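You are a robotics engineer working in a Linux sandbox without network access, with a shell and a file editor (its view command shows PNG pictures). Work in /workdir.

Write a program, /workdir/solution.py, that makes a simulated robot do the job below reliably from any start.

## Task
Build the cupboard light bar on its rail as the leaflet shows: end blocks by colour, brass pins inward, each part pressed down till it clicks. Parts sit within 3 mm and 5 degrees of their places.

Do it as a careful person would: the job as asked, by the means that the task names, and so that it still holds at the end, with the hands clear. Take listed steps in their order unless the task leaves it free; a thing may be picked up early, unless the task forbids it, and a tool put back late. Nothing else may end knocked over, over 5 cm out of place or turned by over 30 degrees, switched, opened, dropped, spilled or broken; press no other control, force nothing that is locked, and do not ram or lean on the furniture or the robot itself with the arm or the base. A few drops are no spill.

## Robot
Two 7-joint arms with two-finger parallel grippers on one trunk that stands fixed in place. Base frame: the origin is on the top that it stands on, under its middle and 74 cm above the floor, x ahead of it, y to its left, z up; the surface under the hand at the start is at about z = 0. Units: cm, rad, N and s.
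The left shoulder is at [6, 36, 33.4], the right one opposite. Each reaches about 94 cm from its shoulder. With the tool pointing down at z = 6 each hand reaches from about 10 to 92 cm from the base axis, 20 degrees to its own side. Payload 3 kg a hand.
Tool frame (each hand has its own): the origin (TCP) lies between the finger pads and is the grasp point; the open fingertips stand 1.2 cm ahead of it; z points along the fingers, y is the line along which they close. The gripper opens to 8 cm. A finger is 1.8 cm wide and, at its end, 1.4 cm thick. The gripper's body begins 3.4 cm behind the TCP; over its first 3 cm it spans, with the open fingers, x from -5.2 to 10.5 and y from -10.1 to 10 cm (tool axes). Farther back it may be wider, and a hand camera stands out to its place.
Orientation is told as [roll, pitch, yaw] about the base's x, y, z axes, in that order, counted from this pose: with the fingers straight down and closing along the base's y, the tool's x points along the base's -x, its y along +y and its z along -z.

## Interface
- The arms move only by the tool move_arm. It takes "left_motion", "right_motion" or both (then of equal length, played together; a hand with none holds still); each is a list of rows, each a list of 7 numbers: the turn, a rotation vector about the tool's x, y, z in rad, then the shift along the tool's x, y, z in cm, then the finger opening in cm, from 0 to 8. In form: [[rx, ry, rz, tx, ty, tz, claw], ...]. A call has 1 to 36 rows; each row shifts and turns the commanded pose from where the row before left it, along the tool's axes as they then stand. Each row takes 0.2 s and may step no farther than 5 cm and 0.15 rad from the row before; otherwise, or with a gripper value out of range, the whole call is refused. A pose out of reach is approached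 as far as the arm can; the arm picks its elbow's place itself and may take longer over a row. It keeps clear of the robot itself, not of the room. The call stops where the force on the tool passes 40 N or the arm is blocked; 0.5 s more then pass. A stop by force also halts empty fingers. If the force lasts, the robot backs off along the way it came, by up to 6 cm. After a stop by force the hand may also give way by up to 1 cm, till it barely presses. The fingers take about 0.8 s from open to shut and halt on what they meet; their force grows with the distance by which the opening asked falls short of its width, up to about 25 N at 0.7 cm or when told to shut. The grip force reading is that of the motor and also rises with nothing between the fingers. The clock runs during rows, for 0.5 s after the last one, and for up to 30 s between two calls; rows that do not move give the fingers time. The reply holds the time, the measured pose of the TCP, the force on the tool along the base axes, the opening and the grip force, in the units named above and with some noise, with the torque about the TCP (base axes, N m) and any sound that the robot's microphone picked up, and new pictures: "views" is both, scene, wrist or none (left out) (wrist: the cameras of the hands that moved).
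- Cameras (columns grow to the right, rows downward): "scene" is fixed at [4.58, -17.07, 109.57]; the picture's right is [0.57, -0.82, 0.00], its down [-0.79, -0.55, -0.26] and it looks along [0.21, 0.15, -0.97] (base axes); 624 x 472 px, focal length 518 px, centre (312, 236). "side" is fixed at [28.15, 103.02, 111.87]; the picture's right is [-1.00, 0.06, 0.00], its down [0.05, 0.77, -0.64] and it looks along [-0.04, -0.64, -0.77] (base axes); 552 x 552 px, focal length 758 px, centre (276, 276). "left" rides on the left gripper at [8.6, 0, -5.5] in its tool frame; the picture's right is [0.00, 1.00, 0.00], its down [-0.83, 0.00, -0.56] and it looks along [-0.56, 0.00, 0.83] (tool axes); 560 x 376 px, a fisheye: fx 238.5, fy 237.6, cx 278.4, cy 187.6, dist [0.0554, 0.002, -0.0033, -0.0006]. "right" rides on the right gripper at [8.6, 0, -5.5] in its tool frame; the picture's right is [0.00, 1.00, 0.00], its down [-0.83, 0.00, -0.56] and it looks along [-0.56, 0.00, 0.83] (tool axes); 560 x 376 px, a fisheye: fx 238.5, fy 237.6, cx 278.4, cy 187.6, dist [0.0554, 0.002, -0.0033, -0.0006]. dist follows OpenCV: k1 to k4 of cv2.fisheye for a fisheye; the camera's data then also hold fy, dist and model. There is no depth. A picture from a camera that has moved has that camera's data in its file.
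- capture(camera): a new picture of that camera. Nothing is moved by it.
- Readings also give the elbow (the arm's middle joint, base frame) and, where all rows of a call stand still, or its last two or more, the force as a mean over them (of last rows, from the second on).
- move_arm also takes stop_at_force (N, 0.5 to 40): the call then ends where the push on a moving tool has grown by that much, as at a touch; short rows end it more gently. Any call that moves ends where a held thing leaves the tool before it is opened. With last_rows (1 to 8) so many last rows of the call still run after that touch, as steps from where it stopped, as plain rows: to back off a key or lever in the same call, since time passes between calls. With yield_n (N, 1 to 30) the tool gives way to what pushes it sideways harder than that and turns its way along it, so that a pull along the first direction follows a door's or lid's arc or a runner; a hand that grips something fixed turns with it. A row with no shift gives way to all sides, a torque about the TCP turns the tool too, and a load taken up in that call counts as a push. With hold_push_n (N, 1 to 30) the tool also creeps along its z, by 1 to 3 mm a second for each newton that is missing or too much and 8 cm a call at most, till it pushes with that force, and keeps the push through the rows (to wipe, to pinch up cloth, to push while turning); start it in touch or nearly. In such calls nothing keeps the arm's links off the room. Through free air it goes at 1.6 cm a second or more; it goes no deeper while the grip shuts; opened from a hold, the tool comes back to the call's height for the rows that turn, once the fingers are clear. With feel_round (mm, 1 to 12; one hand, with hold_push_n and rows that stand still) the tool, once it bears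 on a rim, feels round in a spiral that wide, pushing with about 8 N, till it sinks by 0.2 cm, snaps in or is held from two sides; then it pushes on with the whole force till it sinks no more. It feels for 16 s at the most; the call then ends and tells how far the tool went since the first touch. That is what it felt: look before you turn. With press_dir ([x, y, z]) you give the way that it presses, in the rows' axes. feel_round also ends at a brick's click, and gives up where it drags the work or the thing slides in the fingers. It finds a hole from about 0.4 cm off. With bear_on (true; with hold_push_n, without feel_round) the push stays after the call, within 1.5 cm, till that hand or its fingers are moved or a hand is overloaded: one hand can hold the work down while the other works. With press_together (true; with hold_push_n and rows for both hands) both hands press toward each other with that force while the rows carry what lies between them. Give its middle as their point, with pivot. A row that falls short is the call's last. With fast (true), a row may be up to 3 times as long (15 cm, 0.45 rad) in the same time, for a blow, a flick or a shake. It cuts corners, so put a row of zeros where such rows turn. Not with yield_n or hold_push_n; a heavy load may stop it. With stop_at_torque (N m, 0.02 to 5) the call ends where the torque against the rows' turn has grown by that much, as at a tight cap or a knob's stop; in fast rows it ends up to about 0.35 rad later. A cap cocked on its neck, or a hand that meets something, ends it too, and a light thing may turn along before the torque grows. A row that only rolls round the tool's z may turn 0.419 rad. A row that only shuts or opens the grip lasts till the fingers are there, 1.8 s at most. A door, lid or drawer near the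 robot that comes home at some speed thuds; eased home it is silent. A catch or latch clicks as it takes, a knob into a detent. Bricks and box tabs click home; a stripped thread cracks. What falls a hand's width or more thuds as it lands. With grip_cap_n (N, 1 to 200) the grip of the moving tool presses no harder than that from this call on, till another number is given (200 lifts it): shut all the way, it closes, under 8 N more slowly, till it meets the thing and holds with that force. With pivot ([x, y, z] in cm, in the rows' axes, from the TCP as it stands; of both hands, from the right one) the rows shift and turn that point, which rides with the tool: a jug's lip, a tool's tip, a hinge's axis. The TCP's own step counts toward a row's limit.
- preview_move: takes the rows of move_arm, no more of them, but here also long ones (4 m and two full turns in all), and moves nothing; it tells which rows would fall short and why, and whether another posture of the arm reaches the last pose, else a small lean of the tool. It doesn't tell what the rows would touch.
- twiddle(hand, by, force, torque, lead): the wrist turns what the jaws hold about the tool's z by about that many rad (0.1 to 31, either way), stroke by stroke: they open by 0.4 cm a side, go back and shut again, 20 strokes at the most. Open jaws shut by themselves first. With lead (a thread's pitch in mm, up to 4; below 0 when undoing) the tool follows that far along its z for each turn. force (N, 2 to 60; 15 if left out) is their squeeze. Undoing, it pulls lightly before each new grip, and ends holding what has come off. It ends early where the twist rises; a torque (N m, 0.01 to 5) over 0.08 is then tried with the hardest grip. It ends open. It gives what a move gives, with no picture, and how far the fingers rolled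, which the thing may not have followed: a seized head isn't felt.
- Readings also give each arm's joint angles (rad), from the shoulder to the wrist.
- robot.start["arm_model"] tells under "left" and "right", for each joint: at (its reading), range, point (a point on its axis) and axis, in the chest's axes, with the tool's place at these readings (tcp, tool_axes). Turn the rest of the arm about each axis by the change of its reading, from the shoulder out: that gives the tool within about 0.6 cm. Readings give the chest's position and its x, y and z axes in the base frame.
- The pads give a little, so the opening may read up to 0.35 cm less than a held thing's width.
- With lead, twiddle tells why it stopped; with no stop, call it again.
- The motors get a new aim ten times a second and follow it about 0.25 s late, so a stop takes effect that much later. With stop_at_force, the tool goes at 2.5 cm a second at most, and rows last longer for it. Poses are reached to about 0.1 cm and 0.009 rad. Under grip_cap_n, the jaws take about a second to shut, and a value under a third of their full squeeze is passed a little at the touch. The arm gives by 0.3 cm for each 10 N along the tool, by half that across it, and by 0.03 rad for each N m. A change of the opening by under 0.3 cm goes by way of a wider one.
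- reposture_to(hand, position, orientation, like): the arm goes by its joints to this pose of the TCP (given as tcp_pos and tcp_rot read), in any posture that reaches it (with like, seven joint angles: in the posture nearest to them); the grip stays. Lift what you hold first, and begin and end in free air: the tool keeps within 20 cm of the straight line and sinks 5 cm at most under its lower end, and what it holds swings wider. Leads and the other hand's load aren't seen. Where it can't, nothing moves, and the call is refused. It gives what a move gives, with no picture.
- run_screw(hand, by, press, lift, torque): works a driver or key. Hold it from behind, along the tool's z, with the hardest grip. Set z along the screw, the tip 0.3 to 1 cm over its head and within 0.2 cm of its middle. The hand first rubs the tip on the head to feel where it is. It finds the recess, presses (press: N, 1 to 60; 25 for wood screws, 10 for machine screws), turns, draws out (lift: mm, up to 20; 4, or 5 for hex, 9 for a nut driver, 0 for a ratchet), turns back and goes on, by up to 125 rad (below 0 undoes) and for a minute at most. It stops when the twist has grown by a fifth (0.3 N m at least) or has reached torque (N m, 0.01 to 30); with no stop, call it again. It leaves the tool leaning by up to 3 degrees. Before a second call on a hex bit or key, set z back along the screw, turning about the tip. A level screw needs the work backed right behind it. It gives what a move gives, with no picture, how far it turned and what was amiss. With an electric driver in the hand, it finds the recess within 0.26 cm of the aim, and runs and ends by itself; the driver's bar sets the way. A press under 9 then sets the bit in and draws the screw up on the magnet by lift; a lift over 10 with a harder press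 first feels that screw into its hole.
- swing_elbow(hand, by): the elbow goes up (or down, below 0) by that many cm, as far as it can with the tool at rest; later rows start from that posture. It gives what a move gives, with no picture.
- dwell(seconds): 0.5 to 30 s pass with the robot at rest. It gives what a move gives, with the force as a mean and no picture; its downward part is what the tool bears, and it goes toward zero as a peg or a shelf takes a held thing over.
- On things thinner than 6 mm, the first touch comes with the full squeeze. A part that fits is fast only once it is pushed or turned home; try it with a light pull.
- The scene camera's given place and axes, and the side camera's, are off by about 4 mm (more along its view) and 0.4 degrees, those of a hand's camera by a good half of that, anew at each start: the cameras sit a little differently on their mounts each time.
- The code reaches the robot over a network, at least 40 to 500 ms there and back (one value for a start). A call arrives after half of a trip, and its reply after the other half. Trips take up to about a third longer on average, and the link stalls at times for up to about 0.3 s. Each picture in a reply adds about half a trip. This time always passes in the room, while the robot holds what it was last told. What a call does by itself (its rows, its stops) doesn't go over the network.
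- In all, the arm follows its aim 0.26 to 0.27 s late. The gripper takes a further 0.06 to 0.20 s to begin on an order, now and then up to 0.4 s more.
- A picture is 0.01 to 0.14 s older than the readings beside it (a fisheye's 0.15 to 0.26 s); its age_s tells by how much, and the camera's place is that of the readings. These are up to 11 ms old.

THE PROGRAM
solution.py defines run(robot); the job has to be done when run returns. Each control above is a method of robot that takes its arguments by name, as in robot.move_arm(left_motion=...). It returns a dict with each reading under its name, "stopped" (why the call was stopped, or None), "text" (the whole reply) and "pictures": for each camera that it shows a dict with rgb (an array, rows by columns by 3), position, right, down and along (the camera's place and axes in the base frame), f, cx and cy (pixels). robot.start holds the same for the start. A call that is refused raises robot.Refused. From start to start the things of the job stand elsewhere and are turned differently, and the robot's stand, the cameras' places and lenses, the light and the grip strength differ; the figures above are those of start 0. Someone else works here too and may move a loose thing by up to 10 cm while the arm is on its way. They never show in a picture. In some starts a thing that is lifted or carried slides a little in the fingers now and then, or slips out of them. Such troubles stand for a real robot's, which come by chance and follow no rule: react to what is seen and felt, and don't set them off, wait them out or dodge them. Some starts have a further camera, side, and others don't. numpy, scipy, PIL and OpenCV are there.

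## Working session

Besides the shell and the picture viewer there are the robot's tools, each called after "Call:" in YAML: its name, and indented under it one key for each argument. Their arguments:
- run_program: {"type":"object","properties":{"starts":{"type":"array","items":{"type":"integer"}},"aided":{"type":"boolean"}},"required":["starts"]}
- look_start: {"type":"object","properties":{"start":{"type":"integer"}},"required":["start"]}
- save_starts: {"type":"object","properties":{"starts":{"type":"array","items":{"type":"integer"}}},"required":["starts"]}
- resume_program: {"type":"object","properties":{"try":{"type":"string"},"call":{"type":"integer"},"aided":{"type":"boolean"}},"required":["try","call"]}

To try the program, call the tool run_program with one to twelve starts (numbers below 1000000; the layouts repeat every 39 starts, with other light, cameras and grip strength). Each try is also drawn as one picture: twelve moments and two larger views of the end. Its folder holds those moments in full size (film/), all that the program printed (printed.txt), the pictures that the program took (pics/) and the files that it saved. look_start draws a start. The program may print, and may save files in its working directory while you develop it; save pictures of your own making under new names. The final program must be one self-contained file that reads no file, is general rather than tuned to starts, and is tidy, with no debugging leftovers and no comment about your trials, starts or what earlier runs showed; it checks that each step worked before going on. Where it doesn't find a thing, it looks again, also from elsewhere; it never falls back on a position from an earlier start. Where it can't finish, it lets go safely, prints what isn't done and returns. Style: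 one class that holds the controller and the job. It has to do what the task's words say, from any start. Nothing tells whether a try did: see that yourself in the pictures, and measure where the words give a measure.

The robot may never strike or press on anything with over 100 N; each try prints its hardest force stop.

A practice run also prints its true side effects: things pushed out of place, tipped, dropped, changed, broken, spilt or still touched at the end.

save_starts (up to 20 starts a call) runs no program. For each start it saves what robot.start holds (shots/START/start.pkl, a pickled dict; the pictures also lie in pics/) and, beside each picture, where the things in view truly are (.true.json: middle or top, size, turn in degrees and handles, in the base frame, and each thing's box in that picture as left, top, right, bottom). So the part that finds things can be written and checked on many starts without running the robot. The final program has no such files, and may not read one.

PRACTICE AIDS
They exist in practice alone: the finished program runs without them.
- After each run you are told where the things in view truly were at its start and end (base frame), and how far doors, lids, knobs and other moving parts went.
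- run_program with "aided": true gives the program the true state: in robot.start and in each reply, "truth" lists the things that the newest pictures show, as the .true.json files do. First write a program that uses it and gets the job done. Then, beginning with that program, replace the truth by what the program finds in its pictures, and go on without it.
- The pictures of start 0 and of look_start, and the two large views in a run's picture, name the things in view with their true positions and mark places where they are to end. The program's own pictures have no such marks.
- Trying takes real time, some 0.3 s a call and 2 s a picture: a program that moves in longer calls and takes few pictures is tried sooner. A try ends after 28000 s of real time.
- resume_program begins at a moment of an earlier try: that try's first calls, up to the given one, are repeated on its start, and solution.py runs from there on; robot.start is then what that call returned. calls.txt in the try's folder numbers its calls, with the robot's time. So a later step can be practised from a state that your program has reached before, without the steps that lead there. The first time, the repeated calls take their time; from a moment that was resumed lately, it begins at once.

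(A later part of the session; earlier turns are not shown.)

```bash
cd /workdir/dev && cat motion.py
```

```text
from contextlib import suppress
from heapq import merge
from itertools import chain, islice, product
from types import SimpleNamespace

import cv2
import numpy as np
from scipy import ndimage
from scipy.sparse import csgraph
from scipy.spatial.transform import Rotation

HANDS = ('left', 'right')
SIDE = {'left': 1, 'right': -1}
DOWN = np.diag([-1., 1., -1., 1.])
CAMERA = np.array([8.6, 0, -5.5])
CLUTTER_HEIGHT = 29.0
CELL = 0.5

HAND_BALLS = np.array(
    [(0, y, -5.5, 2.2) for y in np.linspace(-8.1, 8.1, 7)]
    + [(0, y, -8.7, 2.7) for y in np.linspace(-7.5, 7.5, 5)]
    + [(x, y, -4.2, 0.85) for x in (-1.2, 1.2) for y in (-9.5, 9.5)]
    + [(-3.7, 0, -5.5, 1.8), (-3.7, 0, -7.2, 1.8), (9.1, -0.7, -6.6, 1.6), (9.1, 0.7, -6.6, 1.6), (5.5, 0, -8, 1.2),
       (0, -5.3, -13, 3.6), (0, 5.3, -13, 3.6), (0, 0, -13, 4.5), (0, 0, -19, 4.6), (0, 0, -25, 4.6)])
FINGER_BALLS = np.array([(-0.3, 0.7, 0.5, 0.75), (0.3, 0.7, 0.5, 0.75), (0, 0.8, -0.7, 1.0), (0, 1.5, -2.3, 1.2)])
WRIST_BALLS = np.array([(0, -6, -7, 5), (0, 6, -7, 5), (8, 0, -6, 3), (0, 0, -14, 6), (0, 0, -20, 5), (0, 0, -25, 5)])
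# For each of three joints: the joint whose axis runs along the limb, and balls as (along that, along its own axis, radius).
LIMBS = {1: (2, [(1.5, -6.1, 8.6), (1.5, 6.1, 8.6), (14, 0, 6.5), (24, 0, 6.5)]), 3: (4, [(0, -5.5, 6.8), (0, 5.5, 6.8)]),
         5: (4, [(-29, 0, 6.5), (-22, 0, 6), (-15.5, 5, 5), (-8, 8.5, 4.6), (0, 7.5, 5), (0, 0, 5.5)])}
ARM, FOREARM = slice(2, 12), slice(6, 12)
POSTURES = np.array([(0, 0.3, 0, 2.3, 0, 0.6)] + [np.multiply(q, (s, 1, s, 1, s, 1)) for s in (1, -1) for q in (
    (0.6, 0.5, -0.6, 2.3, 0.4, 0.6), (1.2, 0.9, -1.1, 2.4, 0.9, 0.9), (1.4, 1.3, -1.4, 2.5, 1.3, 1.2), (0.6, 0.4, -0.7, 2.7, 2.4, 0.1))])


def pose(x=0., y=0., z=0., roll=0., pitch=0., yaw=0.):
    values = np.stack(np.broadcast_arrays(x, y, z, roll, pitch, yaw), -1).astype(float)
    out = np.zeros(values.shape[:-1] + (4, 4))
    out[..., :3, :3] = Rotation.from_euler('xyz', values[..., 3:].reshape(-1, 3)).as_matrix().reshape(out[..., :3, :3].shape)
    out[..., :3, 3], out[..., 3, 3] = values[..., :3], 1
    return out


def apply(frame, points):
    return points @ np.swapaxes(frame[..., :3, :3], -1, -2) + frame[..., None, :3, 3]


def heading(frame):
    return np.arctan2(frame[..., 1, 0], frame[..., 0, 0])


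def wrap(angle):
    return (angle + np.pi) % (2 * np.pi) - np.pi


def raised(frame, by):
    return pose(z=by) @ frame


def backed(tool, by):
    """The tool drawn upward in the plane of its fingers."""
    return pose(*by * ((0, 0, 1) - tool[2, 1] * tool[:3, 1])) @ tool


def cheapest(cost, count):
    order = np.argsort(cost)[:count]
    return order[np.isfinite(cost[order])]


def require(condition, otherwise):
    if not condition:
        raise RuntimeError(otherwise)


def debug(*args):
    pass


class Motion:
    def __init__(self, robot):
        self.robot = robot
        self.reply = robot.start
        self.arms = {hand: self.read_arm(hand) for hand in HANDS}
        for hand, arm in self.arms.items():
            arm.rest = self.postures(hand, (pose(30, 50 * SIDE[hand], 55) @ DOWN)[None])[0][0]
        self.aim = {hand: self.tool(hand) for hand in HANDS}
        self.opening = {hand: 8.0 for hand in HANDS}
        self.busy = None
        self.wall = 60.0
        self.field = None
        self.random = np.random.default_rng(0)
        self.clicks = 0
        self.clicked = False

    def read_arm(self, hand):
        model = self.reply['arm_model'][hand]
        chest = pose(*self.reply['chest position'])
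        chest[:3, :3] = np.transpose(self.reply['chest axes'])
        tool = pose(*model['tcp'])
        tool[:3, :3] = np.transpose(model['tool_axes'])
        axes = np.array(model['axis']) @ chest[:3, :3].T
        axes /= np.linalg.norm(axes, axis=1, keepdims=True)
        low, high = np.transpose(model['range'])
        return SimpleNamespace(at=np.array(model['at']), low=low, high=high, axes=axes,
                               points=apply(chest, np.array(model['point'])), tool=chest @ tool)

    def tool(self, hand):
        return pose(*self.reply[hand + '_tcp_pos'], *self.reply[hand + '_tcp_rot']) @ DOWN

    def joints(self, hand):
        return np.array(self.reply[hand + '_joint angles'])

    def forward(self, hand, q):
        arm = self.arms[hand]
        frame = np.tile(np.eye(4), (len(q), 1, 1))
        points, axes = [], []
        for point, axis, angle in zip(arm.points, arm.axes, (q - arm.at).T):
            points.append(frame[:, :3, :3] @ point + frame[:, :3, 3])
            axes.append(frame[:, :3, :3] @ axis)
            step = np.tile(np.eye(4), (len(q), 1, 1))
            step[:, :3, :3] = Rotation.from_rotvec(angle[:, None] * axis).as_matrix()
            step[:, :3, 3] = point - step[:, :3, :3] @ point
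            frame = frame @ step
        return frame @ arm.tool, np.stack(points, 1), np.stack(axes, 1)

    def inverse(self, hand, q, goal, steps):
        arm = self.arms[hand]
        for step in range(steps + 1):
            tool, points, axes = self.forward(hand, q)
            turn = Rotation.from_matrix(goal[..., :3, :3] @ tool[:, :3, :3].transpose(0, 2, 1)).as_rotvec()
            error = np.hstack([(goal[..., :3, 3] - tool[:, :3, 3]) / 30, turn])
            if step == steps:
                return q, np.linalg.norm(error, axis=1) < 0.004
            jacobian = np.dstack([np.cross(axes, tool[:, None, :3, 3] - points) / 30, axes])
            for _ in range(2):
                change = (jacobian @ np.linalg.solve(jacobian.transpose(0, 2, 1) @ jacobian + 1e-4 * np.eye(6), error[..., None]))[..., 0]
                at_stop = np.where(change > 0, arm.high - q, q - arm.low) < 0.021
                jacobian[at_stop] = 0
                if not at_stop.any():
                    break
            change /= np.maximum(1, abs(change).max(1, keepdims=True) / 0.4)
            q = np.clip(q + change, arm.low + 0.02, arm.high - 0.02)

    def postures(self, hand, goals):
        arm = self.arms[hand]
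        goals = np.repeat(goals, len(POSTURES), 0)
        bearing = np.arctan2(*(goals[:, 1::-1, 3] - arm.points[0, 1::-1]).T)
        middle = (arm.low[6] + arm.high[6]) / 2
        q = np.zeros((len(goals), 7))
        q[:, :6] = np.tile(POSTURES, (len(goals) // len(POSTURES), 1))
        q[:, 0] += bearing * arm.axes[0, 2]
        tool, _, axes = self.forward(hand, q)
        q[:, 6] = middle + wrap((heading(goals @ DOWN) - heading(tool @ DOWN)) * np.sign(axes[:, 6, 2]) - middle)
        return self.inverse(hand, np.clip(q, arm.low, arm.high), goals, 14)

    def follow(self, hand, q, path):
        track, good = [], True
        for index in range(path.shape[-3]):
            q, reached = self.inverse(hand, q, path[..., index, :, :], 3)
            track.append(q)
            good = good & reached
        return np.stack(track, 1), good

    def strain(self, hand, q):
        arm = self.arms[hand]
        margin = np.minimum(q - arm.low, arm.high - q)
        margin[..., 3] = np.minimum(margin[..., 3] * 2, q[..., 3] - 0.55)
        twist = 0.3 * abs(q[..., 4]) + 0.8 * q[..., 2] ** 2 + 5 * np.maximum(0, abs(q[..., 2]) - 1.6)
        return 2 * (np.maximum(0, 0.35 - margin).max(-1) / 0.25) ** 2 + 4 * np.maximum(0, q[..., 3] - 2.7) + twist

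    def hand_balls(self, tool, opening):
        balls = np.vstack([FINGER_BALLS, FINGER_BALLS * (1, -1, 1, 1), HAND_BALLS])
        slide = np.outer(np.repeat((0.5, -0.5, 0), (len(FINGER_BALLS), len(FINGER_BALLS), len(HAND_BALLS))), (0, 1, 0))
        return apply(tool, balls[:, :3] + np.multiply.outer(opening, slide)), balls[:, 3]

    def arm_balls(self, hand, q):
        tool, points, axes = self.forward(hand, q)
        centres = [points[:, [joint]] - SIDE[hand] * np.array(balls)[:, :2] @ axes[:, [limb, joint]] for joint, (limb, balls) in LIMBS.items()]
        radii = [ball[-1] for _, balls in LIMBS.values() for ball in balls]
        return np.concatenate([*centres, apply(tool, WRIST_BALLS[:, :3])], 1), np.r_[radii, WRIST_BALLS[:, 3]]

    def room_gap(self, points):
        if self.field is None:
            gap = points[..., 2] - CLUTTER_HEIGHT
        else:
            cells = np.moveaxis((points - self.corner) / CELL, -1, 0)
            gap = ndimage.map_coordinates(self.field, cells, order=1, mode='nearest')
            gap = np.maximum(gap, points[..., 2] - CLUTTER_HEIGHT)
        return np.minimum(gap, self.wall - points[..., 0])

    def body_gap(self, points):
        x, y, z = np.moveaxis(points, -1, 0)
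        gaps = [np.hypot(x, y) - 3.8, np.maximum(np.maximum(x - 7.8, abs(y) - 3.2), z - 5)]
        for arm in self.arms.values():
            bx, by, bz = arm.points[0]
            gaps += [np.hypot(np.hypot(x - bx, y - by), np.maximum(0, z - top)) - radius for top, radius in ((12.5, 10.1), (bz, 7))]
        return np.min(gaps, 0)

    def hand_gaps(self, tool, opening):
        centres, radii = self.hand_balls(tool, opening)
        return (self.room_gap(centres) - radii).min(-1), (self.body_gap(centres) - radii).min(-1)

    def gaps(self, hand, q, opening, with_hand=True):
        """How far the arm in these postures keeps from the room, and from the robot with its other arm at rest."""
        flat, other = q.reshape(-1, 7), HANDS[hand == 'left']
        room, body = self.hand_gaps(self.forward(hand, flat)[0], opening) if with_hand else (np.inf, np.inf)
        centres, radii = self.arm_balls(hand, flat)
        room = np.minimum(room, (np.minimum(self.room_gap(centres[:, ARM]), centres[:, ARM, 2]) - radii[ARM]).min(-1))
        body = np.minimum(body, (self.body_gap(centres[:, FOREARM]) - radii[FOREARM]).min(-1))
        body = np.minimum(body, (np.linalg.norm(centres[..., :2], axis=-1) - 3.8 - radii)[:, ARM].min(-1))
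        apart = np.linalg.norm(centres[:, :, None] - self.arm_balls(other, self.arms[other].rest[None])[0], axis=-1) - radii - radii[:, None]
        return room.reshape(q.shape[:-1]), np.minimum(body, apart.min((1, 2))).reshape(q.shape[:-1])

    def rows(self, hand, path, step, turn_step=0.14):
        rows, now = [], self.aim[hand]
        for goal in path:
            turn = Rotation.from_matrix(now[:3, :3].T @ goal[:3, :3]).as_rotvec()
            shift = goal[:3, 3] - now[:3, 3]
            count = int(max(np.linalg.norm(shift) / step, np.linalg.norm(turn) / turn_step)) + 1
            for index in range(count):
                axes = now[:3, :3] @ Rotation.from_rotvec(turn * index / count).as_matrix()
                rows.append([*(turn / count).tolist(), *(shift @ axes / count).tolist(), self.opening[hand]])
            now = goal
        return rows

    def listen(self, reply):
        """A part snaps as it clicks in and pops as it comes loose again."""
        sounds = str(reply.get('heard'))
        self.clicks += sounds.count('snap') - sounds.count('pop')
        self.clicked |= 'snap' in sounds
        debug(self, reply)

    def note(self, reply):
        self.reply = reply
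        self.listen(reply)

    def move(self, hand, path, step=4.0, rest=0, **options):
        """Takes the tool through these poses on straight lines; tells whether it got to the last."""
        rows = self.rows(hand, path, step) + [[0.] * 6 + [self.opening[hand]]] * rest
        for first in range(0, len(rows), 36):
            self.note(self.robot.move_arm(**{hand + '_motion': rows[first:first + 36]}, views='none', **options))
            if self.reply['stopped'] or 'out of reach' in self.reply['text']:
                self.aim[hand] = self.tool(hand)
                return False
        self.aim[hand] = path[-1] if len(path) else self.aim[hand]
        return True

    def set_fingers(self, hand, opening):
        if self.opening[hand] != min(opening, 8):
            self.opening[hand] = float(min(opening, 8))
            self.move(hand, [], rest=2)

    def bear_down(self, hand, force, path=(), **options):
        """Pushes straight down with this force, also along a path."""
        self.move(hand, path, hold_push_n=force, press_dir=(-self.aim[hand][2, :3]).tolist(), **options)
        self.aim[hand] = self.tool(hand)

    def elbow_clear(self, hand, path):
        """Whether the arm, from the posture that it has taken, keeps off the room along this path; lifts the elbow if need be."""
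        for lift in (8, 0):
            track = self.follow(hand, self.joints(hand)[None], np.array(path))[0]
            if self.gaps(hand, track, 0, with_hand=False)[0].min() > 0.2:
                return True
            debug(self, f'elbow not clear {self.joints(hand)}')
            if lift:
                self.note(self.robot.swing_elbow(hand=hand, by=lift))
        return False

    def can_follow(self, hand, path):
        rows = self.rows(hand, path, np.inf, np.inf)
        text = self.robot.preview_move(**{hand + '_motion': rows})['text']
        debug(self, 'preview', text)
        return 'fall short' not in text and self.elbow_clear(hand, path)

    def reposture(self, hand, goal, like):
        angles = Rotation.from_matrix((goal @ DOWN)[:3, :3]).as_euler('xyz')
        try:
            self.note(self.robot.reposture_to(hand=hand, position=goal[:3, 3].tolist(), orientation=angles.tolist(), like=like.tolist()))
        except self.robot.Refused as error:
            debug(self, error)
            return False
        self.aim[hand] = self.tool(hand) if self.reply['stopped'] else goal
        return True

    def glide(self, hand, path):
        """Like move, for an empty hand in free air, but only if the arm can follow."""
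        arrived = self.can_follow(hand, path) and self.move(hand, path)
        require(not self.reply.get('stopped'), 'the arm was stopped on its way')
        return arrived

    def swing(self, hand, q):
        """Goes to a posture on a straight line of the joints; tells whether the arm could."""
        line = self.forward(hand, np.linspace(self.joints(hand), q, 16))[0]
        if not self.reposture(hand, line[-1], q):
            return self.glide(hand, line[1:])
        require(not self.reply['stopped'], 'the arm was stopped on its way')
        return True

    def settle(self, hand, goal):
        """A short, exact step; going by the joints leaves less offset than going by rows."""
        if self.reposture(hand, goal, self.inverse(hand, self.joints(hand)[None], goal, 5)[0][0]):
            return
        self.move(hand, [goal], step=1, rest=2)
        for _ in range(3):
            self.move(hand, [pose(*0.7 * (goal - self.tool(hand))[:3, 3]) @ self.aim[hand]])

    def rises(self, hand, q, room):
        """This posture and those straight above it to which the hand can rise with so much room, and their heights."""
        tool = self.forward(hand, q[None])[0][0]
        stops, lifts = [q], [0]
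        for lift in np.subtract((12, 22, CLUTTER_HEIGHT + 7, CLUTTER_HEIGHT + 16), tool[2, 3]):
            if lift > 2:
                track, good = self.follow(hand, stops[-1][None], raised(tool, np.linspace(lifts[-1], lift, 6)))
                if not good[0] or self.gaps(hand, track, self.opening[hand])[0].min() < room:
                    break
                stops.append(track[0, -1])
                lifts.append(lift)
        return np.array(stops), np.array(lifts)

    def line_cost(self, hand, sources, targets, room, body):
        """The price of going straight between these postures; endless where the arm keeps less clear than this."""
        line = np.linspace(sources, targets, 30, axis=1)
        free, apart = (gap.min(1) for gap in self.gaps(hand, line, self.opening[hand]))
        free = np.minimum(free, self.forward(hand, line.reshape(-1, 7))[0][:, 2, 3].reshape(-1, 30).min(1) - 4)
        cost = 20 * np.maximum(0, 3 - free) + 20 * np.maximum(0, -apart) + abs(line[:, 0] - line[:, -1]).max(1) / 4 + 1.5
        return np.where((free > min(room, 1)) & (apart > min(body, 0) - 1), cost, np.inf)

    def escapes(self, hand, q, room, body):
        """Postures with more room to which the arm can go straight from this one."""
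        arm = self.arms[hand]
        tries = np.clip(q + self.random.normal(size=(300, 7)) * self.random.uniform(0.1, 0.6, (300, 1)), arm.low + 0.1, arm.high - 0.1)
        cost = self.line_cost(hand, q, tries, room, body) - 3 * np.minimum(*self.gaps(hand, tries, self.opening[hand]))
        return tries[cheapest(cost, 12)]

    def way(self, hand, start, goal):
        """A clear way between two postures: straight up by so much, by the joints through these stops, and straight down."""
        room, body = (gap.min() - 0.3 for gap in self.gaps(hand, np.stack([start, goal]), self.opening[hand]))
        (ups, up), (downs, down) = self.rises(hand, start, min(room, 0.3)), self.rises(hand, goal, min(room, 0.3))
        vias = self.arms[hand].rest + np.outer((0, -0.6, -1.2, 0.6), np.eye(7)[0]) * SIDE[hand] * self.arms[hand].axes[0, 2]
        vias[:, 6] = (start[6] + goal[6]) / 2
        stops = np.vstack([ups, downs, vias])
        for cramped in (False, True):
            stops = np.vstack([stops] + [self.escapes(hand, q, room, body) for q in (ups[-1], downs[-1]) * cramped])
            first, second = np.triu_indices(len(stops), 1)
            graph = np.zeros((len(stops),) * 2)
            graph[first, second] = self.line_cost(hand, stops[first], stops[second], room, body)
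            cost, before = csgraph.dijkstra(graph, directed=False, indices=range(len(ups)), return_predecessors=True)
            cost = cost[:, len(ups):len(ups) + len(downs)] + (up[:, None] + down) / 30
            if np.isfinite(cost.min()):
                first, last = np.unravel_index(cost.argmin(), cost.shape)
                order = [len(ups) + last]
                while before[first, order[0]] != first:
                    order.insert(0, before[first, order[0]])
                return up[first], stops[order], down[last]

    def travel(self, hand, goal, opening):
        """Takes an empty hand to a posture and an opening, over all that stands in the way; tells whether there was a way."""
        if self.busy not in (None, hand):
            self.park(self.busy)
        self.set_fingers(hand, min(self.opening[hand], opening))
        way = self.way(hand, self.joints(hand), goal)
        debug(self, 'way', hand, goal, way)
        if not way:
            return False
        up, stops, down = way
        self.busy = hand
        arrived = ((not up or self.move(hand, [raised(self.aim[hand], up)])) and all(self.swing(hand, q) for q in stops)
                   and (not down or self.glide(hand, [raised(self.aim[hand], -down)])))
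        if arrived:
            self.set_fingers(hand, opening)
        return arrived

    def park(self, hand):
        self.busy = hand
        if not self.travel(hand, self.arms[hand].rest, 8):
            self.move(hand, [raised(self.aim[hand], max(0, CLUTTER_HEIGHT + 12 - self.aim[hand][2, 3]))])
            self.swing(hand, self.arms[hand].rest)
        self.busy = None

    def vantage(self, x, y, z, facing, price):
        """The hand and the posture that put a camera, looking down, at the best of these points; None if there are none."""
        goals = pose(x, y, z, pitch=-0.35, yaw=facing) @ DOWN @ pose(*-CAMERA)
        best = (np.inf,)
        for hand in HANDS:
            q, good = self.postures(hand, goals)
            room, body = self.gaps(hand, q, 8)
            cost = price + np.maximum(0, -goals[:, 1, 3] * SIDE[hand]) / 5 - SIDE[hand] * np.clip(y[0], -20, 20) / 20
            cost = np.repeat(cost, len(POSTURES)) + self.strain(hand, q)
            cost[~good | (room < 2.5) | (body < 2)] = np.inf
            if cost.min() < best[0]:
                best = (cost.min(), hand, q[cost.argmin()])
        return best[1:] or None

    def overview(self, x, y, z, facing):
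        """A vantage at or near this point."""
        turn, dx, dy = np.array(list(product((0, 0.8, -0.8, 1.6, -1.6), (0, 5, 10), (0, 6, -6)))).T
        return self.vantage(x + dx * np.sign(35 - x), y + dy, z, facing + turn, 2 * abs(turn) + np.hypot(dx, dy) / 3)

    def close_up(self, spot, facing):
        """A vantage from which a spot is seen from near by, about in this direction."""
        turn, back, height = np.array(list(product((0, 0.35, -0.35, 0.7, -0.7), (0.45, 0.15, 0.7), (18, 24, 30)))).T
        x, y = spot[:2, None] - back * height * [np.cos(facing + turn), np.sin(facing + turn)]
        return self.vantage(x, y, height, facing + turn, 4 * abs(turn) + 8 * abs(back - 0.45) + height / 2)
```

```bash
cd /workdir/dev && cat plan.py; cat dbg.py
```

```text
from sight import *
#--
GRIP_DEPTH = {'cover': 1.3, 'rail': 1.0}
PLAY = 0.9
CARRY_HEIGHT = 4.1
LOOK_HEIGHT = 5.5
PITCHES = (0, 0.25, -0.2, 0.5, 0.7, -0.38, 0.85)
STEEP = (0.93, 1.0, -0.55, -0.68)
ROLLS = (0, 0.15, -0.15, 0.3, -0.3, 0.45, -0.45, 0.62, -0.62)
# The price of a part's coming to rest on its +x, +y, +z, -x, -y or -z face.
RESTING = (14, 12, 26, 14, 12, 0)
MOUNTING, LAYING, SLIDING = range(3)


def shortfall(gap, least, wanted):
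    """The price of a clearance: nothing from the wanted one up, endless below the least."""
    return np.where(gap < least, np.inf, 6 * (np.maximum(0, wanted - gap) / (wanted - least)) ** 2)


def leaning(pitch, roll, yaw):
    """A tool that points down but for these turns; the pitch is about the line along which the fingers close."""
    return pose(roll=roll, yaw=yaw) @ pose(pitch=pitch) @ DOWN


def lean_of(tool):
    return Rotation.from_matrix((tool @ DOWN)[:3, :3]).as_euler('yxz')


def fingertips(tools, openings):
    """The outer corners of the fingertips."""
    corners = np.array(list(product((-0.9, 0.9), (-1, 1), (1.2,))))
    return apply(tools, corners + np.multiply.outer(np.asarray(openings) / 2 + 0.4, corners * (0, 1, 0)))


class Plan(Sight):
    def __init__(self, robot):
        super().__init__(robot)
        self.shunned = []

    def corners(self, kind):
        return np.array([corner for box in self.shapes[kind][1] for corner in product(*np.transpose(box))])

    def pinches(self, thing, awkward):
        """Ways to take a thing as it lies: the tool's poses, the openings to come with, the least widths and the prices."""
        half, axes = np.multiply(SIZE[thing.kind], (1, 1, 0.5)), thing.pose[:3, :3].T
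        corners, ways = apply(thing.pose, self.corners(thing.kind)), []
        free = awkward and thing is not self.rail
        flip, slide, pitch, roll = np.array(list(product(
            (0, np.pi), (0, 1, -1, 2, -2)[:5 if awkward else 3], PITCHES[:7 if free else 4], ROLLS[:(3 if lies_flat(thing) else 7) if free else 1]))).T
        for across in range(3) if free else (1,):
            if half[across] < 3.6 and abs(axes[across, 2]) < 0.87:
                along, up = sorted(np.delete(range(3), across), key=lambda axis: abs(axes[axis, 2]))
                yaw = np.arctan2(-axes[across, 0], axes[across, 1]) + flip
                tools = leaning(pitch, roll, yaw)
                closing = tools[:, :3, 1]
                low, high = (closing @ corners.T).min(1), (closing @ corners.T).max(1)
                opening = high - low + 2 * BEVEL + PLAY
                spot = middle(thing) + np.outer(slide * min(0.3 * half[along], 5), axes[along])
                edge = spot[:, 2] + half[up] * abs(axes[up, 2]) - half[across] * abs(axes[across, 2])
                tips = edge - GRIP_DEPTH.get(thing.kind, 0.8) - abs(roll) * (opening + 1.4)
                spot[:, 2] = np.maximum(tips, 0.2) - fingertips(tools, opening)[..., 2].min(1)
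                aside = ((low + high) / 2 - (spot * closing).sum(1)) / np.cos(roll) ** 2
                tools[:, :3, 3] = spot + aside[:, None] * closing * (1, 1, 0)
                askew = np.arccos(np.minimum(abs(closing @ axes[across]), 1))
                price = 1.2 * abs(slide) + 7 * abs(pitch) + 15 * abs(roll) + 15 * askew + 2 * (across == 0)
                width = np.full(len(tools), 2 * (half[across] if lies_flat(thing) else half.min()))
                ways.append([column[opening <= 8] for column in (tools, opening, width, price)])
        return [np.concatenate(column) for column in zip(*ways)]

    def pokes(self, thing):
        """Like pinches, for setting the closed fingertips on top of a thing."""
        length, width, height = SIZE[thing.kind]
        for turns, rolls in ((24, ROLLS[:1]), (60, ROLLS[:7])):
            yaw, along, across, pitch, roll = np.array(list(product(
                np.arange(turns) * 2 * np.pi / turns, (0, 1, -1), (0, 1, -1)[:3 if lies_flat(thing) else 1], PITCHES + STEEP, rolls))).T
            tools = leaning(pitch, roll, heading(thing.pose) + yaw)
            tips = np.einsum('nij,nj->ni', tools[:, :3, :3], np.c_[-0.9 * np.sign(pitch), -1.3 * np.sign(roll), 0 * yaw + 1.2])
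            spots = apply(thing.pose, np.c_[along * length / 2, across * (width - 0.48 * height), 0 * yaw + height / 2])
            tools[:, :3, 3] = spots + (0, 0, abs(thing.pose[2, 1:3]) @ (width, height / 2)) - tips
            clear = np.isfinite(self.stance_cost(tools, 0, self.things(thing)))
            if clear.sum() > 40:
                break
        price = 3 * abs(along) + 3 * abs(across) + 6 * abs(pitch) + 12 * np.sqrt(abs(roll))
        return [column[clear] for column in (tools, 0 * yaw, 0 * yaw, price)]

    def landings(self, kind, grips, openings):
        """For each grip, the part's best pose above a spot of the table at which to let go, so that it gets
        onto its foot or nearer to that, and the price."""
        pitch, roll = np.array(list(product(PITCHES, ROLLS))).T
        tools = leaning(pitch, roll, 0)
        frames = tools @ np.linalg.inv(grips)[:, None]
        length, width, height = SIZE[kind]
        weight = height * (0.65 if kind == 'cover' else 0.5)
        toward = np.maximum(0, np.dstack([-frames[..., 2, :3], frames[..., 2, :3]]) / (length, width, height - weight, length, width, weight)) ** 6
        centres, radii = self.hand_balls(tools, 0)
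        hand = np.minimum((centres[:, 8:, 2] - radii[8:]).min(1) - 0.8, fingertips(tools, openings[:, None])[..., 2].min(-1) - 0.15)
        part = apply(frames, self.corners(kind))[..., 2].min(-1) - BEVEL
        price = toward @ RESTING / toward.sum(-1) + 10 * np.arccos(np.clip(frames[..., 2, 2], -1, 1)) + 8 * np.maximum(0, part - hand)
        price += 5 * abs(roll) + 4 * abs(pitch)
        best = np.arange(len(grips)), price.argmin(1)
        frames = pose(z=-np.minimum(part, hand)[best], yaw=-heading(frames[best])) @ frames[best]
        frames[:, :2, 3] = -frames[:, :2, 2] * height / 2
        return frames, price[best]

    def stance_cost(self, tools, openings, things):
        """The price of the room that the hand has in these poses, among these things and all that stands about."""
        centres, radii = self.hand_balls(tools, openings)
        room, body = self.hand_gaps(tools, openings)
        gap = np.full(room.shape, 9.)
        for thing in things:
            near = self.box_gap(thing, tools[..., :3, 3]) < 15
            gap[near] = np.minimum(gap[near], (self.box_gap(thing, centres[near]) - radii).min(-1))
        table = (centres[..., 8:, 2] - radii[8:]).min(-1)
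        return shortfall(room, 0.3, 3) + shortfall(body, 0.1, 2) + shortfall(gap, -0.1, 0.6) + shortfall(table, 0.4, 1.5)

    def posture_cost(self, hand, q):
        room, body = self.gaps(hand, q, 4, with_hand=False)
        return self.strain(hand, q) + shortfall(room, 0.2, 2) + shortfall(body, -0.3, 1.5)

    def reach_cost(self, hand, tools):
        q, good = self.postures(hand, tools)
        cost = np.where(good, self.posture_cost(hand, q), np.inf).reshape(len(tools), -1).min(1)
        return cost + np.maximum(0, -tools[:, 1, 3] * SIDE[hand] - 8) / 20

    def blind_cost(self, tools):
        """Along a bare stretch of the rail the camera finds nothing to measure from."""
        marks = np.array([-23, 23] + [part.place[0, 3] for part in self.seated])
        camera = (np.linalg.inv(self.rail.pose) @ tools @ np.r_[CAMERA, 1])[..., 0]
        return 5.0 * (abs(camera[..., None] - marks).min(-1) > 5)

    def pairings(self, hand, thing, goals, prices, purpose):
        """Grips and goals for a thing, priced by the two ends of the way alone."""
        poked = purpose == SLIDING and thing is not self.rail
        picks, openings, widths, cost = self.pokes(thing) if poked else self.pinches(thing, purpose != MOUNTING)
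        grips = np.linalg.inv(thing.pose) @ picks
        tilts, price = self.landings(thing.kind, grips, openings) if purpose == LAYING else (np.tile(np.eye(4), (len(grips), 1, 1)), 0)
        cost = cost + price + self.stance_cost(picks, openings, self.things(thing))
        cost += sum(6 * (np.linalg.norm(picks - pick, axis=(1, 2)) < 2) for other, pick in self.shunned if other == hand)
        chosen = cheapest(cost, 200)
        cost[chosen] += self.reach_cost(hand, picks[chosen]) if len(chosen) else 0
        around = [other for other in (self.loose if purpose == MOUNTING else self.things()) if other is not thing]
        for index in chosen[cheapest(cost[chosen], 14)]:
            drops = goals @ tilts[index] @ grips[index]
            total = cost[index] + prices + np.linalg.norm((drops - picks[index])[:, :2, 3], axis=-1) / 30 + 0.7 * (hand != self.busy)
            total += self.stance_cost(drops, openings[index], around) + (self.blind_cost(drops) if purpose == MOUNTING else 0)
            for goal in cheapest(total, 6):
                yield SimpleNamespace(cost=total[goal], purpose=purpose, hand=hand, thing=thing, pick=picks[index], drop=drops[goal],
                                      held=np.linalg.inv(grips[index]), opening=openings[index], width=widths[index])

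    def routes(self, plan):
        """The plan with its best way from the pick to the drop, once for either sense of the turn."""
        along = np.linspace(0, 1, 28)
        start, goal = plan.pick @ plan.held, plan.drop @ plan.held
        line = start[:3, 3] + along[:, None] * (goal - start)[:3, 3]
        slid = plan.purpose == SLIDING
        bulge, delay, extra = np.array([(0, 0, 0.)] if slid else list(product((0, 3, -3, 7, -7, 13), (0, 0.25), (0, 7)))).T[..., None]
        swell = np.minimum(1, 5 * np.minimum(along, 1 - along))
        turn = wrap(lean_of(plan.drop) - lean_of(plan.pick))
        for change in (turn, turn - (0, 0, 2 * np.pi * np.sign(turn[2]))):
            if abs(change[2]) > (1 if slid else 5):
                continue
            frames = leaning(*np.moveaxis(lean_of(plan.pick) + ramp(along, delay, 1 - delay)[..., None] * change, -1, 0)) @ plan.held
            frames[..., :3, 3] = 0
            lowest = apply(frames, outline(plan.thing.kind))[..., 2].min(-1)
            frames = pose(line[:, 0] + bulge * swell, line[:, 1], line[:, 2] if slid else CARRY_HEIGHT - lowest + extra * swell) @ frames
            tools = frames @ np.linalg.inv(plan.held)
            room, body = (gap.min(-1) for gap in self.hand_gaps(tools, plan.opening))
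            if not slid:
                room = np.minimum(room, self.room_gap(apply(frames, outline(plan.thing.kind))).min((1, 2)))
            over_rail = (abs(apply(np.linalg.inv(self.rail.pose), frames[..., :3, 3])[..., 1]) < 4).mean(1) * np.linalg.norm(line[-1] - line[0])
            cost = shortfall(room, 0.3, 2.5) + shortfall(body, 0.1, 1.5) + (abs(bulge) / 10 + extra / 2 + delay / 2)[:, 0] + over_rail / 10
            if np.isfinite(cost.min()):
                yield SimpleNamespace(**{**vars(plan), 'route': tools[cost.argmin()], 'cost': plan.cost + cost.min() + abs(change[2]) / 3})

    def with_postures(self, hand, plans):
        """Completes plans by the posture in which the arm best follows their way; drops those that it can't follow."""
        paths = np.array([[*raised(plan.pick, np.linspace(LOOK_HEIGHT, 0, 4)), *plan.route, plan.drop] for plan in plans])
        starts, costs = [], []
        for sense in (1, -1):
            q, good = self.postures(hand, paths[:, ::sense][:, 0])
            start, cost = np.zeros_like(q), np.full(len(q), np.inf)
            if good.any():
                track, followed = self.follow(hand, q[good], np.repeat(paths[:, ::sense], len(POSTURES), 0)[good])
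                start[good], cost[good] = track[:, ::sense][:, 0], np.where(followed, self.posture_cost(hand, track).max(1), np.inf)
            starts.append(start.reshape(len(plans), -1, 7))
            costs.append(cost.reshape(len(plans), -1))
        for plan, start, cost in zip(plans, np.hstack(starts), np.hstack(costs)):
            if np.isfinite(cost.min()):
                plan.posture, plan.cost = start[cost.argmin()], plan.cost + cost.min() - plan.reach
                yield plan

    def plans(self, purpose, offers):
        """Plans that take a thing to a goal, the cheapest first; each offer has a thing, its goals and their prices."""
        queue, ready = [], []
        for hand in HANDS:
            pairings = sorted((plan for offer in offers for plan in self.pairings(hand, *offer, purpose)), key=lambda plan: plan.cost)[:120]
            for plan, reach in zip(pairings, self.reach_cost(hand, np.array([plan.drop for plan in pairings])) if pairings else ()):
                plan.reach, plan.cost = reach / 2, plan.cost + reach
                queue += [plan] * bool(np.isfinite(reach))
        queue = sorted(queue, key=lambda plan: plan.cost)[:96]
        while queue:
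            batch, queue = [routed for plan in queue[:12] for routed in self.routes(plan)], queue[12:]
            for hand in {plan.hand for plan in batch}:
                ready += self.with_postures(hand, [plan for plan in batch if plan.hand == hand])
            ready.sort(key=lambda plan: plan.cost)
            while ready and (not queue or ready[0].cost < queue[0].cost + 3):
                yield ready.pop(0)

    def free_places(self, kind):
        places = [pose(u, 0, z, yaw=yaw) for u, z, yaw in PLACES[kind]]
        return [place for place in places if not any(part.kind == kind and abs(part.place[0, 3] - place[0, 3]) < 1 for part in self.seated)]

    def nearest_place(self, kind, frame):
        """The free place, in the rail's frame, that is nearest to a part in this pose."""
        places = [place @ pose(yaw=flip) for place in self.free_places(kind) for flip in (0, np.pi)[:1 if 'block' in kind else 2]]
        return min(places, key=lambda place: np.linalg.norm(self.rail.pose @ place - frame))

    def leeway(self, place):
        """The way along the rail (1, -1 or 0) in which a part that comes down between the lamps has no neighbour."""
        apart = np.array([place[0, 3] - part.place[0, 3] for part in self.seated if part.kind == 'lamp'])
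        return np.sign(apart[(abs(apart) > 6) & (abs(apart) < 11)]).sum()

    def best_places(self, part):
        """The free places in which this part has least often failed to click, either way round where that is allowed."""
        places = self.free_places(part.kind)
        tries = [part.refusals.count(round(place[0, 3])) for place in places]
        return np.array([place @ pose(yaw=flip) for place, count in zip(places, tries) if count == min(tries)
                         for flip in (0, np.pi)[:1 if 'block' in part.kind else 2]])

    def mounting_plans(self, parts):
        offers = []
        for part in parts:
            places = self.best_places(part)
            offers.append((part, self.rail.pose @ places, np.array([2.0 * (part.kind == 'lamp' and not self.leeway(place)) for place in places])))
        return self.plans(MOUNTING, offers)

    def onward(self, plan):
        """The plan that takes a held part on to the next place worth trying; None if this arm can't."""
        hand, options = plan.hand, []
        for drop in self.rail.pose @ self.best_places(plan.thing) @ np.linalg.inv(plan.held):
            cost = self.stance_cost(drop[None], plan.opening, [other for other in self.loose if other is not plan.thing])[0]
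            for option in self.routes(SimpleNamespace(**{**vars(plan), 'pick': self.aim[hand], 'drop': drop, 'cost': cost})):
                track, followed = self.follow(hand, self.joints(hand)[None], np.array([*option.route, drop]))
                option.cost += self.posture_cost(hand, track).max() if followed[0] else np.inf
                options.append(option)
        best = min(options, key=lambda option: option.cost, default=None)
        return best if best and best.cost < 14 and self.can_follow(hand, [*best.route, best.drop]) else None

    def crowding(self, frames):
        """The price of lying near the arms' bases, where the elbows are cramped."""
        return sum(np.maximum(0, 32 - np.linalg.norm(frames[:, :2, 3] - arm.points[0, :2], axis=1)) / 3 for arm in self.arms.values())

    def laying_plans(self, parts, rail):
        """Plans that lay a part on a free spot of the table, clear of the rail also in this pose, where it is easy to take."""
        kind = parts[0].kind
        x, y, yaw = np.meshgrid(np.arange(14, self.wall - 15, 2.), self.rail.pose[1, 3] + np.arange(-36, 37, 2.), np.arange(8) * np.pi / 4)
        spots = pose(x.ravel(), y.ravel(), yaw=yaw.ravel())
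        rims = apply(spots, outline(kind) * (1, 1, 0) + (0, 0, 0.6))
        gaps = np.min([self.box_gap(thing, rims) for thing in self.things() + [rail]] + [self.room_gap(rims) - 1], (0, 2))
        spots, gaps = spots[gaps > 2.3], gaps[gaps > 2.3]
        prices = np.minimum(self.stance_cost(spots[:, None] @ pose(z=2, yaw=np.array([0, np.pi])) @ DOWN, 5, self.things()), 8).sum(1)
        targets = np.array([(rail.pose @ place)[:2, 3] for place in self.free_places(kind)])
        prices += self.crowding(spots) + np.linalg.norm(spots[:, None, :2, 3] - targets, axis=-1).min(1) / 10
        prices += 0 if lies_flat(parts[0]) else 2 * np.maximum(0, 5 - gaps)
        best = cheapest(prices, 120)
        return self.plans(LAYING, [(part, spots[best], prices[best]) for part in parts])

    def sliding_plans(self, parts):
        """Plans that slide a part under the closed fingertips to where it can be taken."""
        turn, far = np.array(list(product(np.arange(16) * np.pi / 8, (1.5, 3, 5.5, 8)))).T
        steps = pose(*np.multiply.outer(far * [np.cos(turn), np.sin(turn)], np.linspace(0, 1, 9)))
        offers = []
        for part in parts:
            rims = apply(steps @ part.pose, outline(part.kind))
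            gaps = np.min([self.box_gap(thing, rims) for thing in self.things(part)] + [self.room_gap(rims), self.body_gap(rims)], (0, 3))
            shifts = steps[(gaps > np.minimum(gaps[:, :1], 0.5) - 0.05).all(1), -1]
            picks, openings, _, price = self.pinches(part, not lies_flat(part))
            easy = cheapest(price, 40)
            if len(shifts):
                tools = shifts[:, None] @ picks[easy]
                cost = price[easy] - price.min() + self.stance_cost(tools, openings[easy], self.things(part))
                tools = tools[np.arange(len(tools)), cost.argmin(1)]
                cost = cost.min(1) + np.min([self.reach_cost(hand, tools) for hand in HANDS], 0)
                goals = shifts @ part.pose
                cost = np.minimum(cost, 24) / 2 + self.crowding(goals) / 2 + (10 if lies_flat(part) else 40)
                offers.append((part, goals, cost + sum(15 * (np.linalg.norm((goals - old)[:, :2, 3], axis=1) < 2.5) for old in part.detours)))
        return self.plans(SLIDING, offers)

    def rail_cost(self, frames):
        """For poses of the rail, the price of the room that the hand has at the tightest of the places still free."""
        grips = pose(z=2, yaw=np.array([0, np.pi])) @ DOWN
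        places = np.array([place for kind in PLACES for place in self.free_places(kind)])
        room, body = self.hand_gaps(frames[:, None, None] @ places[:, None] @ grips, 4)
        tight = (np.maximum(0, 2 - room) + np.maximum(0, 2 - body)).min(2).max(1)
        rims = apply(frames, outline('rail'))
        return tight + 3 * np.maximum(0, 1.5 - np.minimum(self.room_gap(rims), self.body_gap(rims)).min(1))

    def better_rail_pose(self):
        """Where to draw the rail to if it lies too near the robot or the clutter for the hand; None if it lies well."""
        now = self.rail_cost(self.rail.pose[None])[0]
        if now < 1.2:
            return None
        shifts = np.array([shift for shift in product(np.arange(-4.4, 4.5, 0.8), np.arange(-3, 3.1, 1.5), np.arange(-0.3, 0.31, 0.05)) if np.hypot(*shift[:2]) < 4.5])
        frames = pose(*(self.rail.pose[:2, 3] + shifts[:, :2]).T, yaw=heading(self.rail.pose) + shifts[:, 2])
        cost = self.rail_cost(frames) + np.hypot(*shifts[:, :2].T) / 15 + abs(shifts[:, 2])
        return frames[cost.argmin()] if cost.min() < now - 0.4 else None


import pickle as _pk, time as _time
np.set_printoptions(suppress=True, precision=2, linewidth=200)
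_N = [0]
def _rv(T): return np.degrees(Rotation.from_matrix(T[:3, :3]).as_rotvec())
def _keep(m, name, views, **more):
    _N[0] += 1
    out = [dict(cam=v.camera, frame=v.frame, read=v.read, pic=dict(v.pic, rgb=cv2.imencode('.png', v.pic['rgb'])[1])) for v in views]
    state = {k: getattr(m, k) for k in ('rail', 'loose', 'lost', 'seated', 'mounts', 'wall', 'table_hues')}
    _pk.dump(dict(start={k: v for k, v in m.robot.start.items() if k != 'pictures'}, views=out, state=state, **more), open(f'{_N[0]:03d}_{name}.pkl', 'wb'))
    return _N[0]
_view_of = LightBar.view_of
def _vo(self, camera, picture):
    v = _view_of(self, camera, picture); v.pic = picture
    v.read = {k: x for k, x in self.reply.items() if k not in ('pictures', 'text')}
    return v
LightBar.view_of = _vo
def _log(*a):
    with open('log.txt', 'a') as f: print(*a, file=f)
def debug(m, what, *a):
    t = m.reply['time']
    if isinstance(what, dict):
        if what.get('stopped') and 'as much as was asked' not in what['stopped'] or 'out of reach' in what['text'] or what.get('heard') not in (None, 'snap'):
            _log(f'  {t:.0f} REPLY', [l[:160] for l in what['text'].split('\n') if not l.startswith(('left_', 'right_', 'chest', 'time', 'head', 'truth', 'left joints', 'right joints'))])
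        elif what.get('heard'): _log(f'  {t:.0f} heard', what['heard'])
    elif what == 'survey':
        _log(f'{t:.0f} survey #{_keep(m, "survey", a[0])} views {len(a[0])} loose {len(m.loose)} lost {len(m.lost)} seated {len(m.seated)} wall {m.wall} rail', m.rail.pose[:2, 3], '%.1f' % np.degrees(heading(m.rail.pose)), 'sup %.2f' % m.rail.support, 'goal', m.rail_goal is not None, 'cpu %.0f' % _time.process_time())
    elif what == 'plan':
        p = a[0]; g = np.linalg.inv(p.thing.pose) @ p.pick @ DOWN
        _log(f'{t:.0f}', ('MOUNT', 'LAY', 'SLIDE')[p.purpose], p.thing.kind, p.thing.pose[:2, 3].round(1), '->', (p.drop @ p.held)[:3, 3].round(1), '' if lies_flat(p.thing) else 'up %s -> %s' % (p.thing.pose[2, :3], (p.drop @ p.held)[2, :3]), p.hand, 'cost %.1f' % p.cost, 'grip', g[:3, 3].round(1), lean_of(p.pick)[:2].round(2), lean_of(p.drop)[:2].round(2), 'q', p.posture.round(1))
    elif what == 'preview':
        if 'fall short' in a[0]: _log(f'  {t:.0f} PREVIEW', a[0][:420].replace('\n', ' / '))
    elif what == 'way':
        if not a[2]: _log(f'  {t:.0f} NO WAY', a[0], m.joints(a[0]).tolist(), a[1].round(3).tolist())
    elif what == 'pre':
        v, w, before = a; D = np.linalg.inv(before) @ w.pose
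        _log(f'  pre #{_keep(m, "pre", [v], thing=w, before=before)} sup %.2f' % w.support, D[:2, 3], '%.1f' % _rv(D)[2])
    elif what == 'measure':
        p, v, fits, part = a; L = max(fits[1:], key=lambda f: f[0]); D = np.linalg.inv(m.rail.pose) @ fits[0][2]
        _log(f'  meas #{_keep(m, "meas", [v], thing=part, held=p.held, mount=m.mounts[p.hand], rail0=m.rail.pose, fits=fits)} rail %.2f' % fits[0][1], D[:2, 3], '%.2f' % _rv(D)[2], '| firm %.2f' % fits[0][0], fits[0][3][:2, 3], '| loose %.2f' % L[0], L[3][[0, 2], 3], '%.1f' % _rv(L[3])[1], 'LOOSE' * int(L[0] > fits[0][0]), 'op', m.reply[p.hand + '_opening'])
    elif what in ('lower', 'before', 'press'):
        p, seat, x = a; T = m.tool(p.hand); e = (T - seat)[:3, 3] @ m.rail.pose[:3, :3]
        if what != 'lower' or not x: _log(f'  {what}', x, e, 'CLICK' * m.clicked, m.reply[p.hand + '_force'])
    elif what == 'tumbled':
        v, best, spot = a
        _log(f'  {t:.0f} tumbled #{_keep(m, "tumb", v, thing=best, spot=spot)}', best.kind, 'views', len(v), 'spot', spot, 'middle', middle(best), 'up', best.pose[2, :3], 'yaw %.0f' % np.degrees(heading(best.pose)), 'sup %.2f ev %d' % (best.support, best.evidence))
    elif what == 'round':
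        _log(f'  {t:.0f} looked round #{_keep(m, "round", m.views + m.extra_views)}', np.array(a), len(m.extra_views))
    elif what == 'seated':
        _log(f'  {t:.0f} SEATED', a[0].thing.kind, len(m.seated), '' if m.clicks == len(m.seated) else f'CLICKS {m.clicks}')
    elif what == 'setback':
        if not isinstance(a[0], RuntimeError): _log(__import__('traceback').format_exc())
        _log(f'  {t:.0f} SETBACK', a[0], m.busy, m.busy and (m.tool(m.busy)[:3, 3], m.reply[m.busy + '_opening']))
    else:
        _log(f'  {t:.0f}', str(what)[:300])
```

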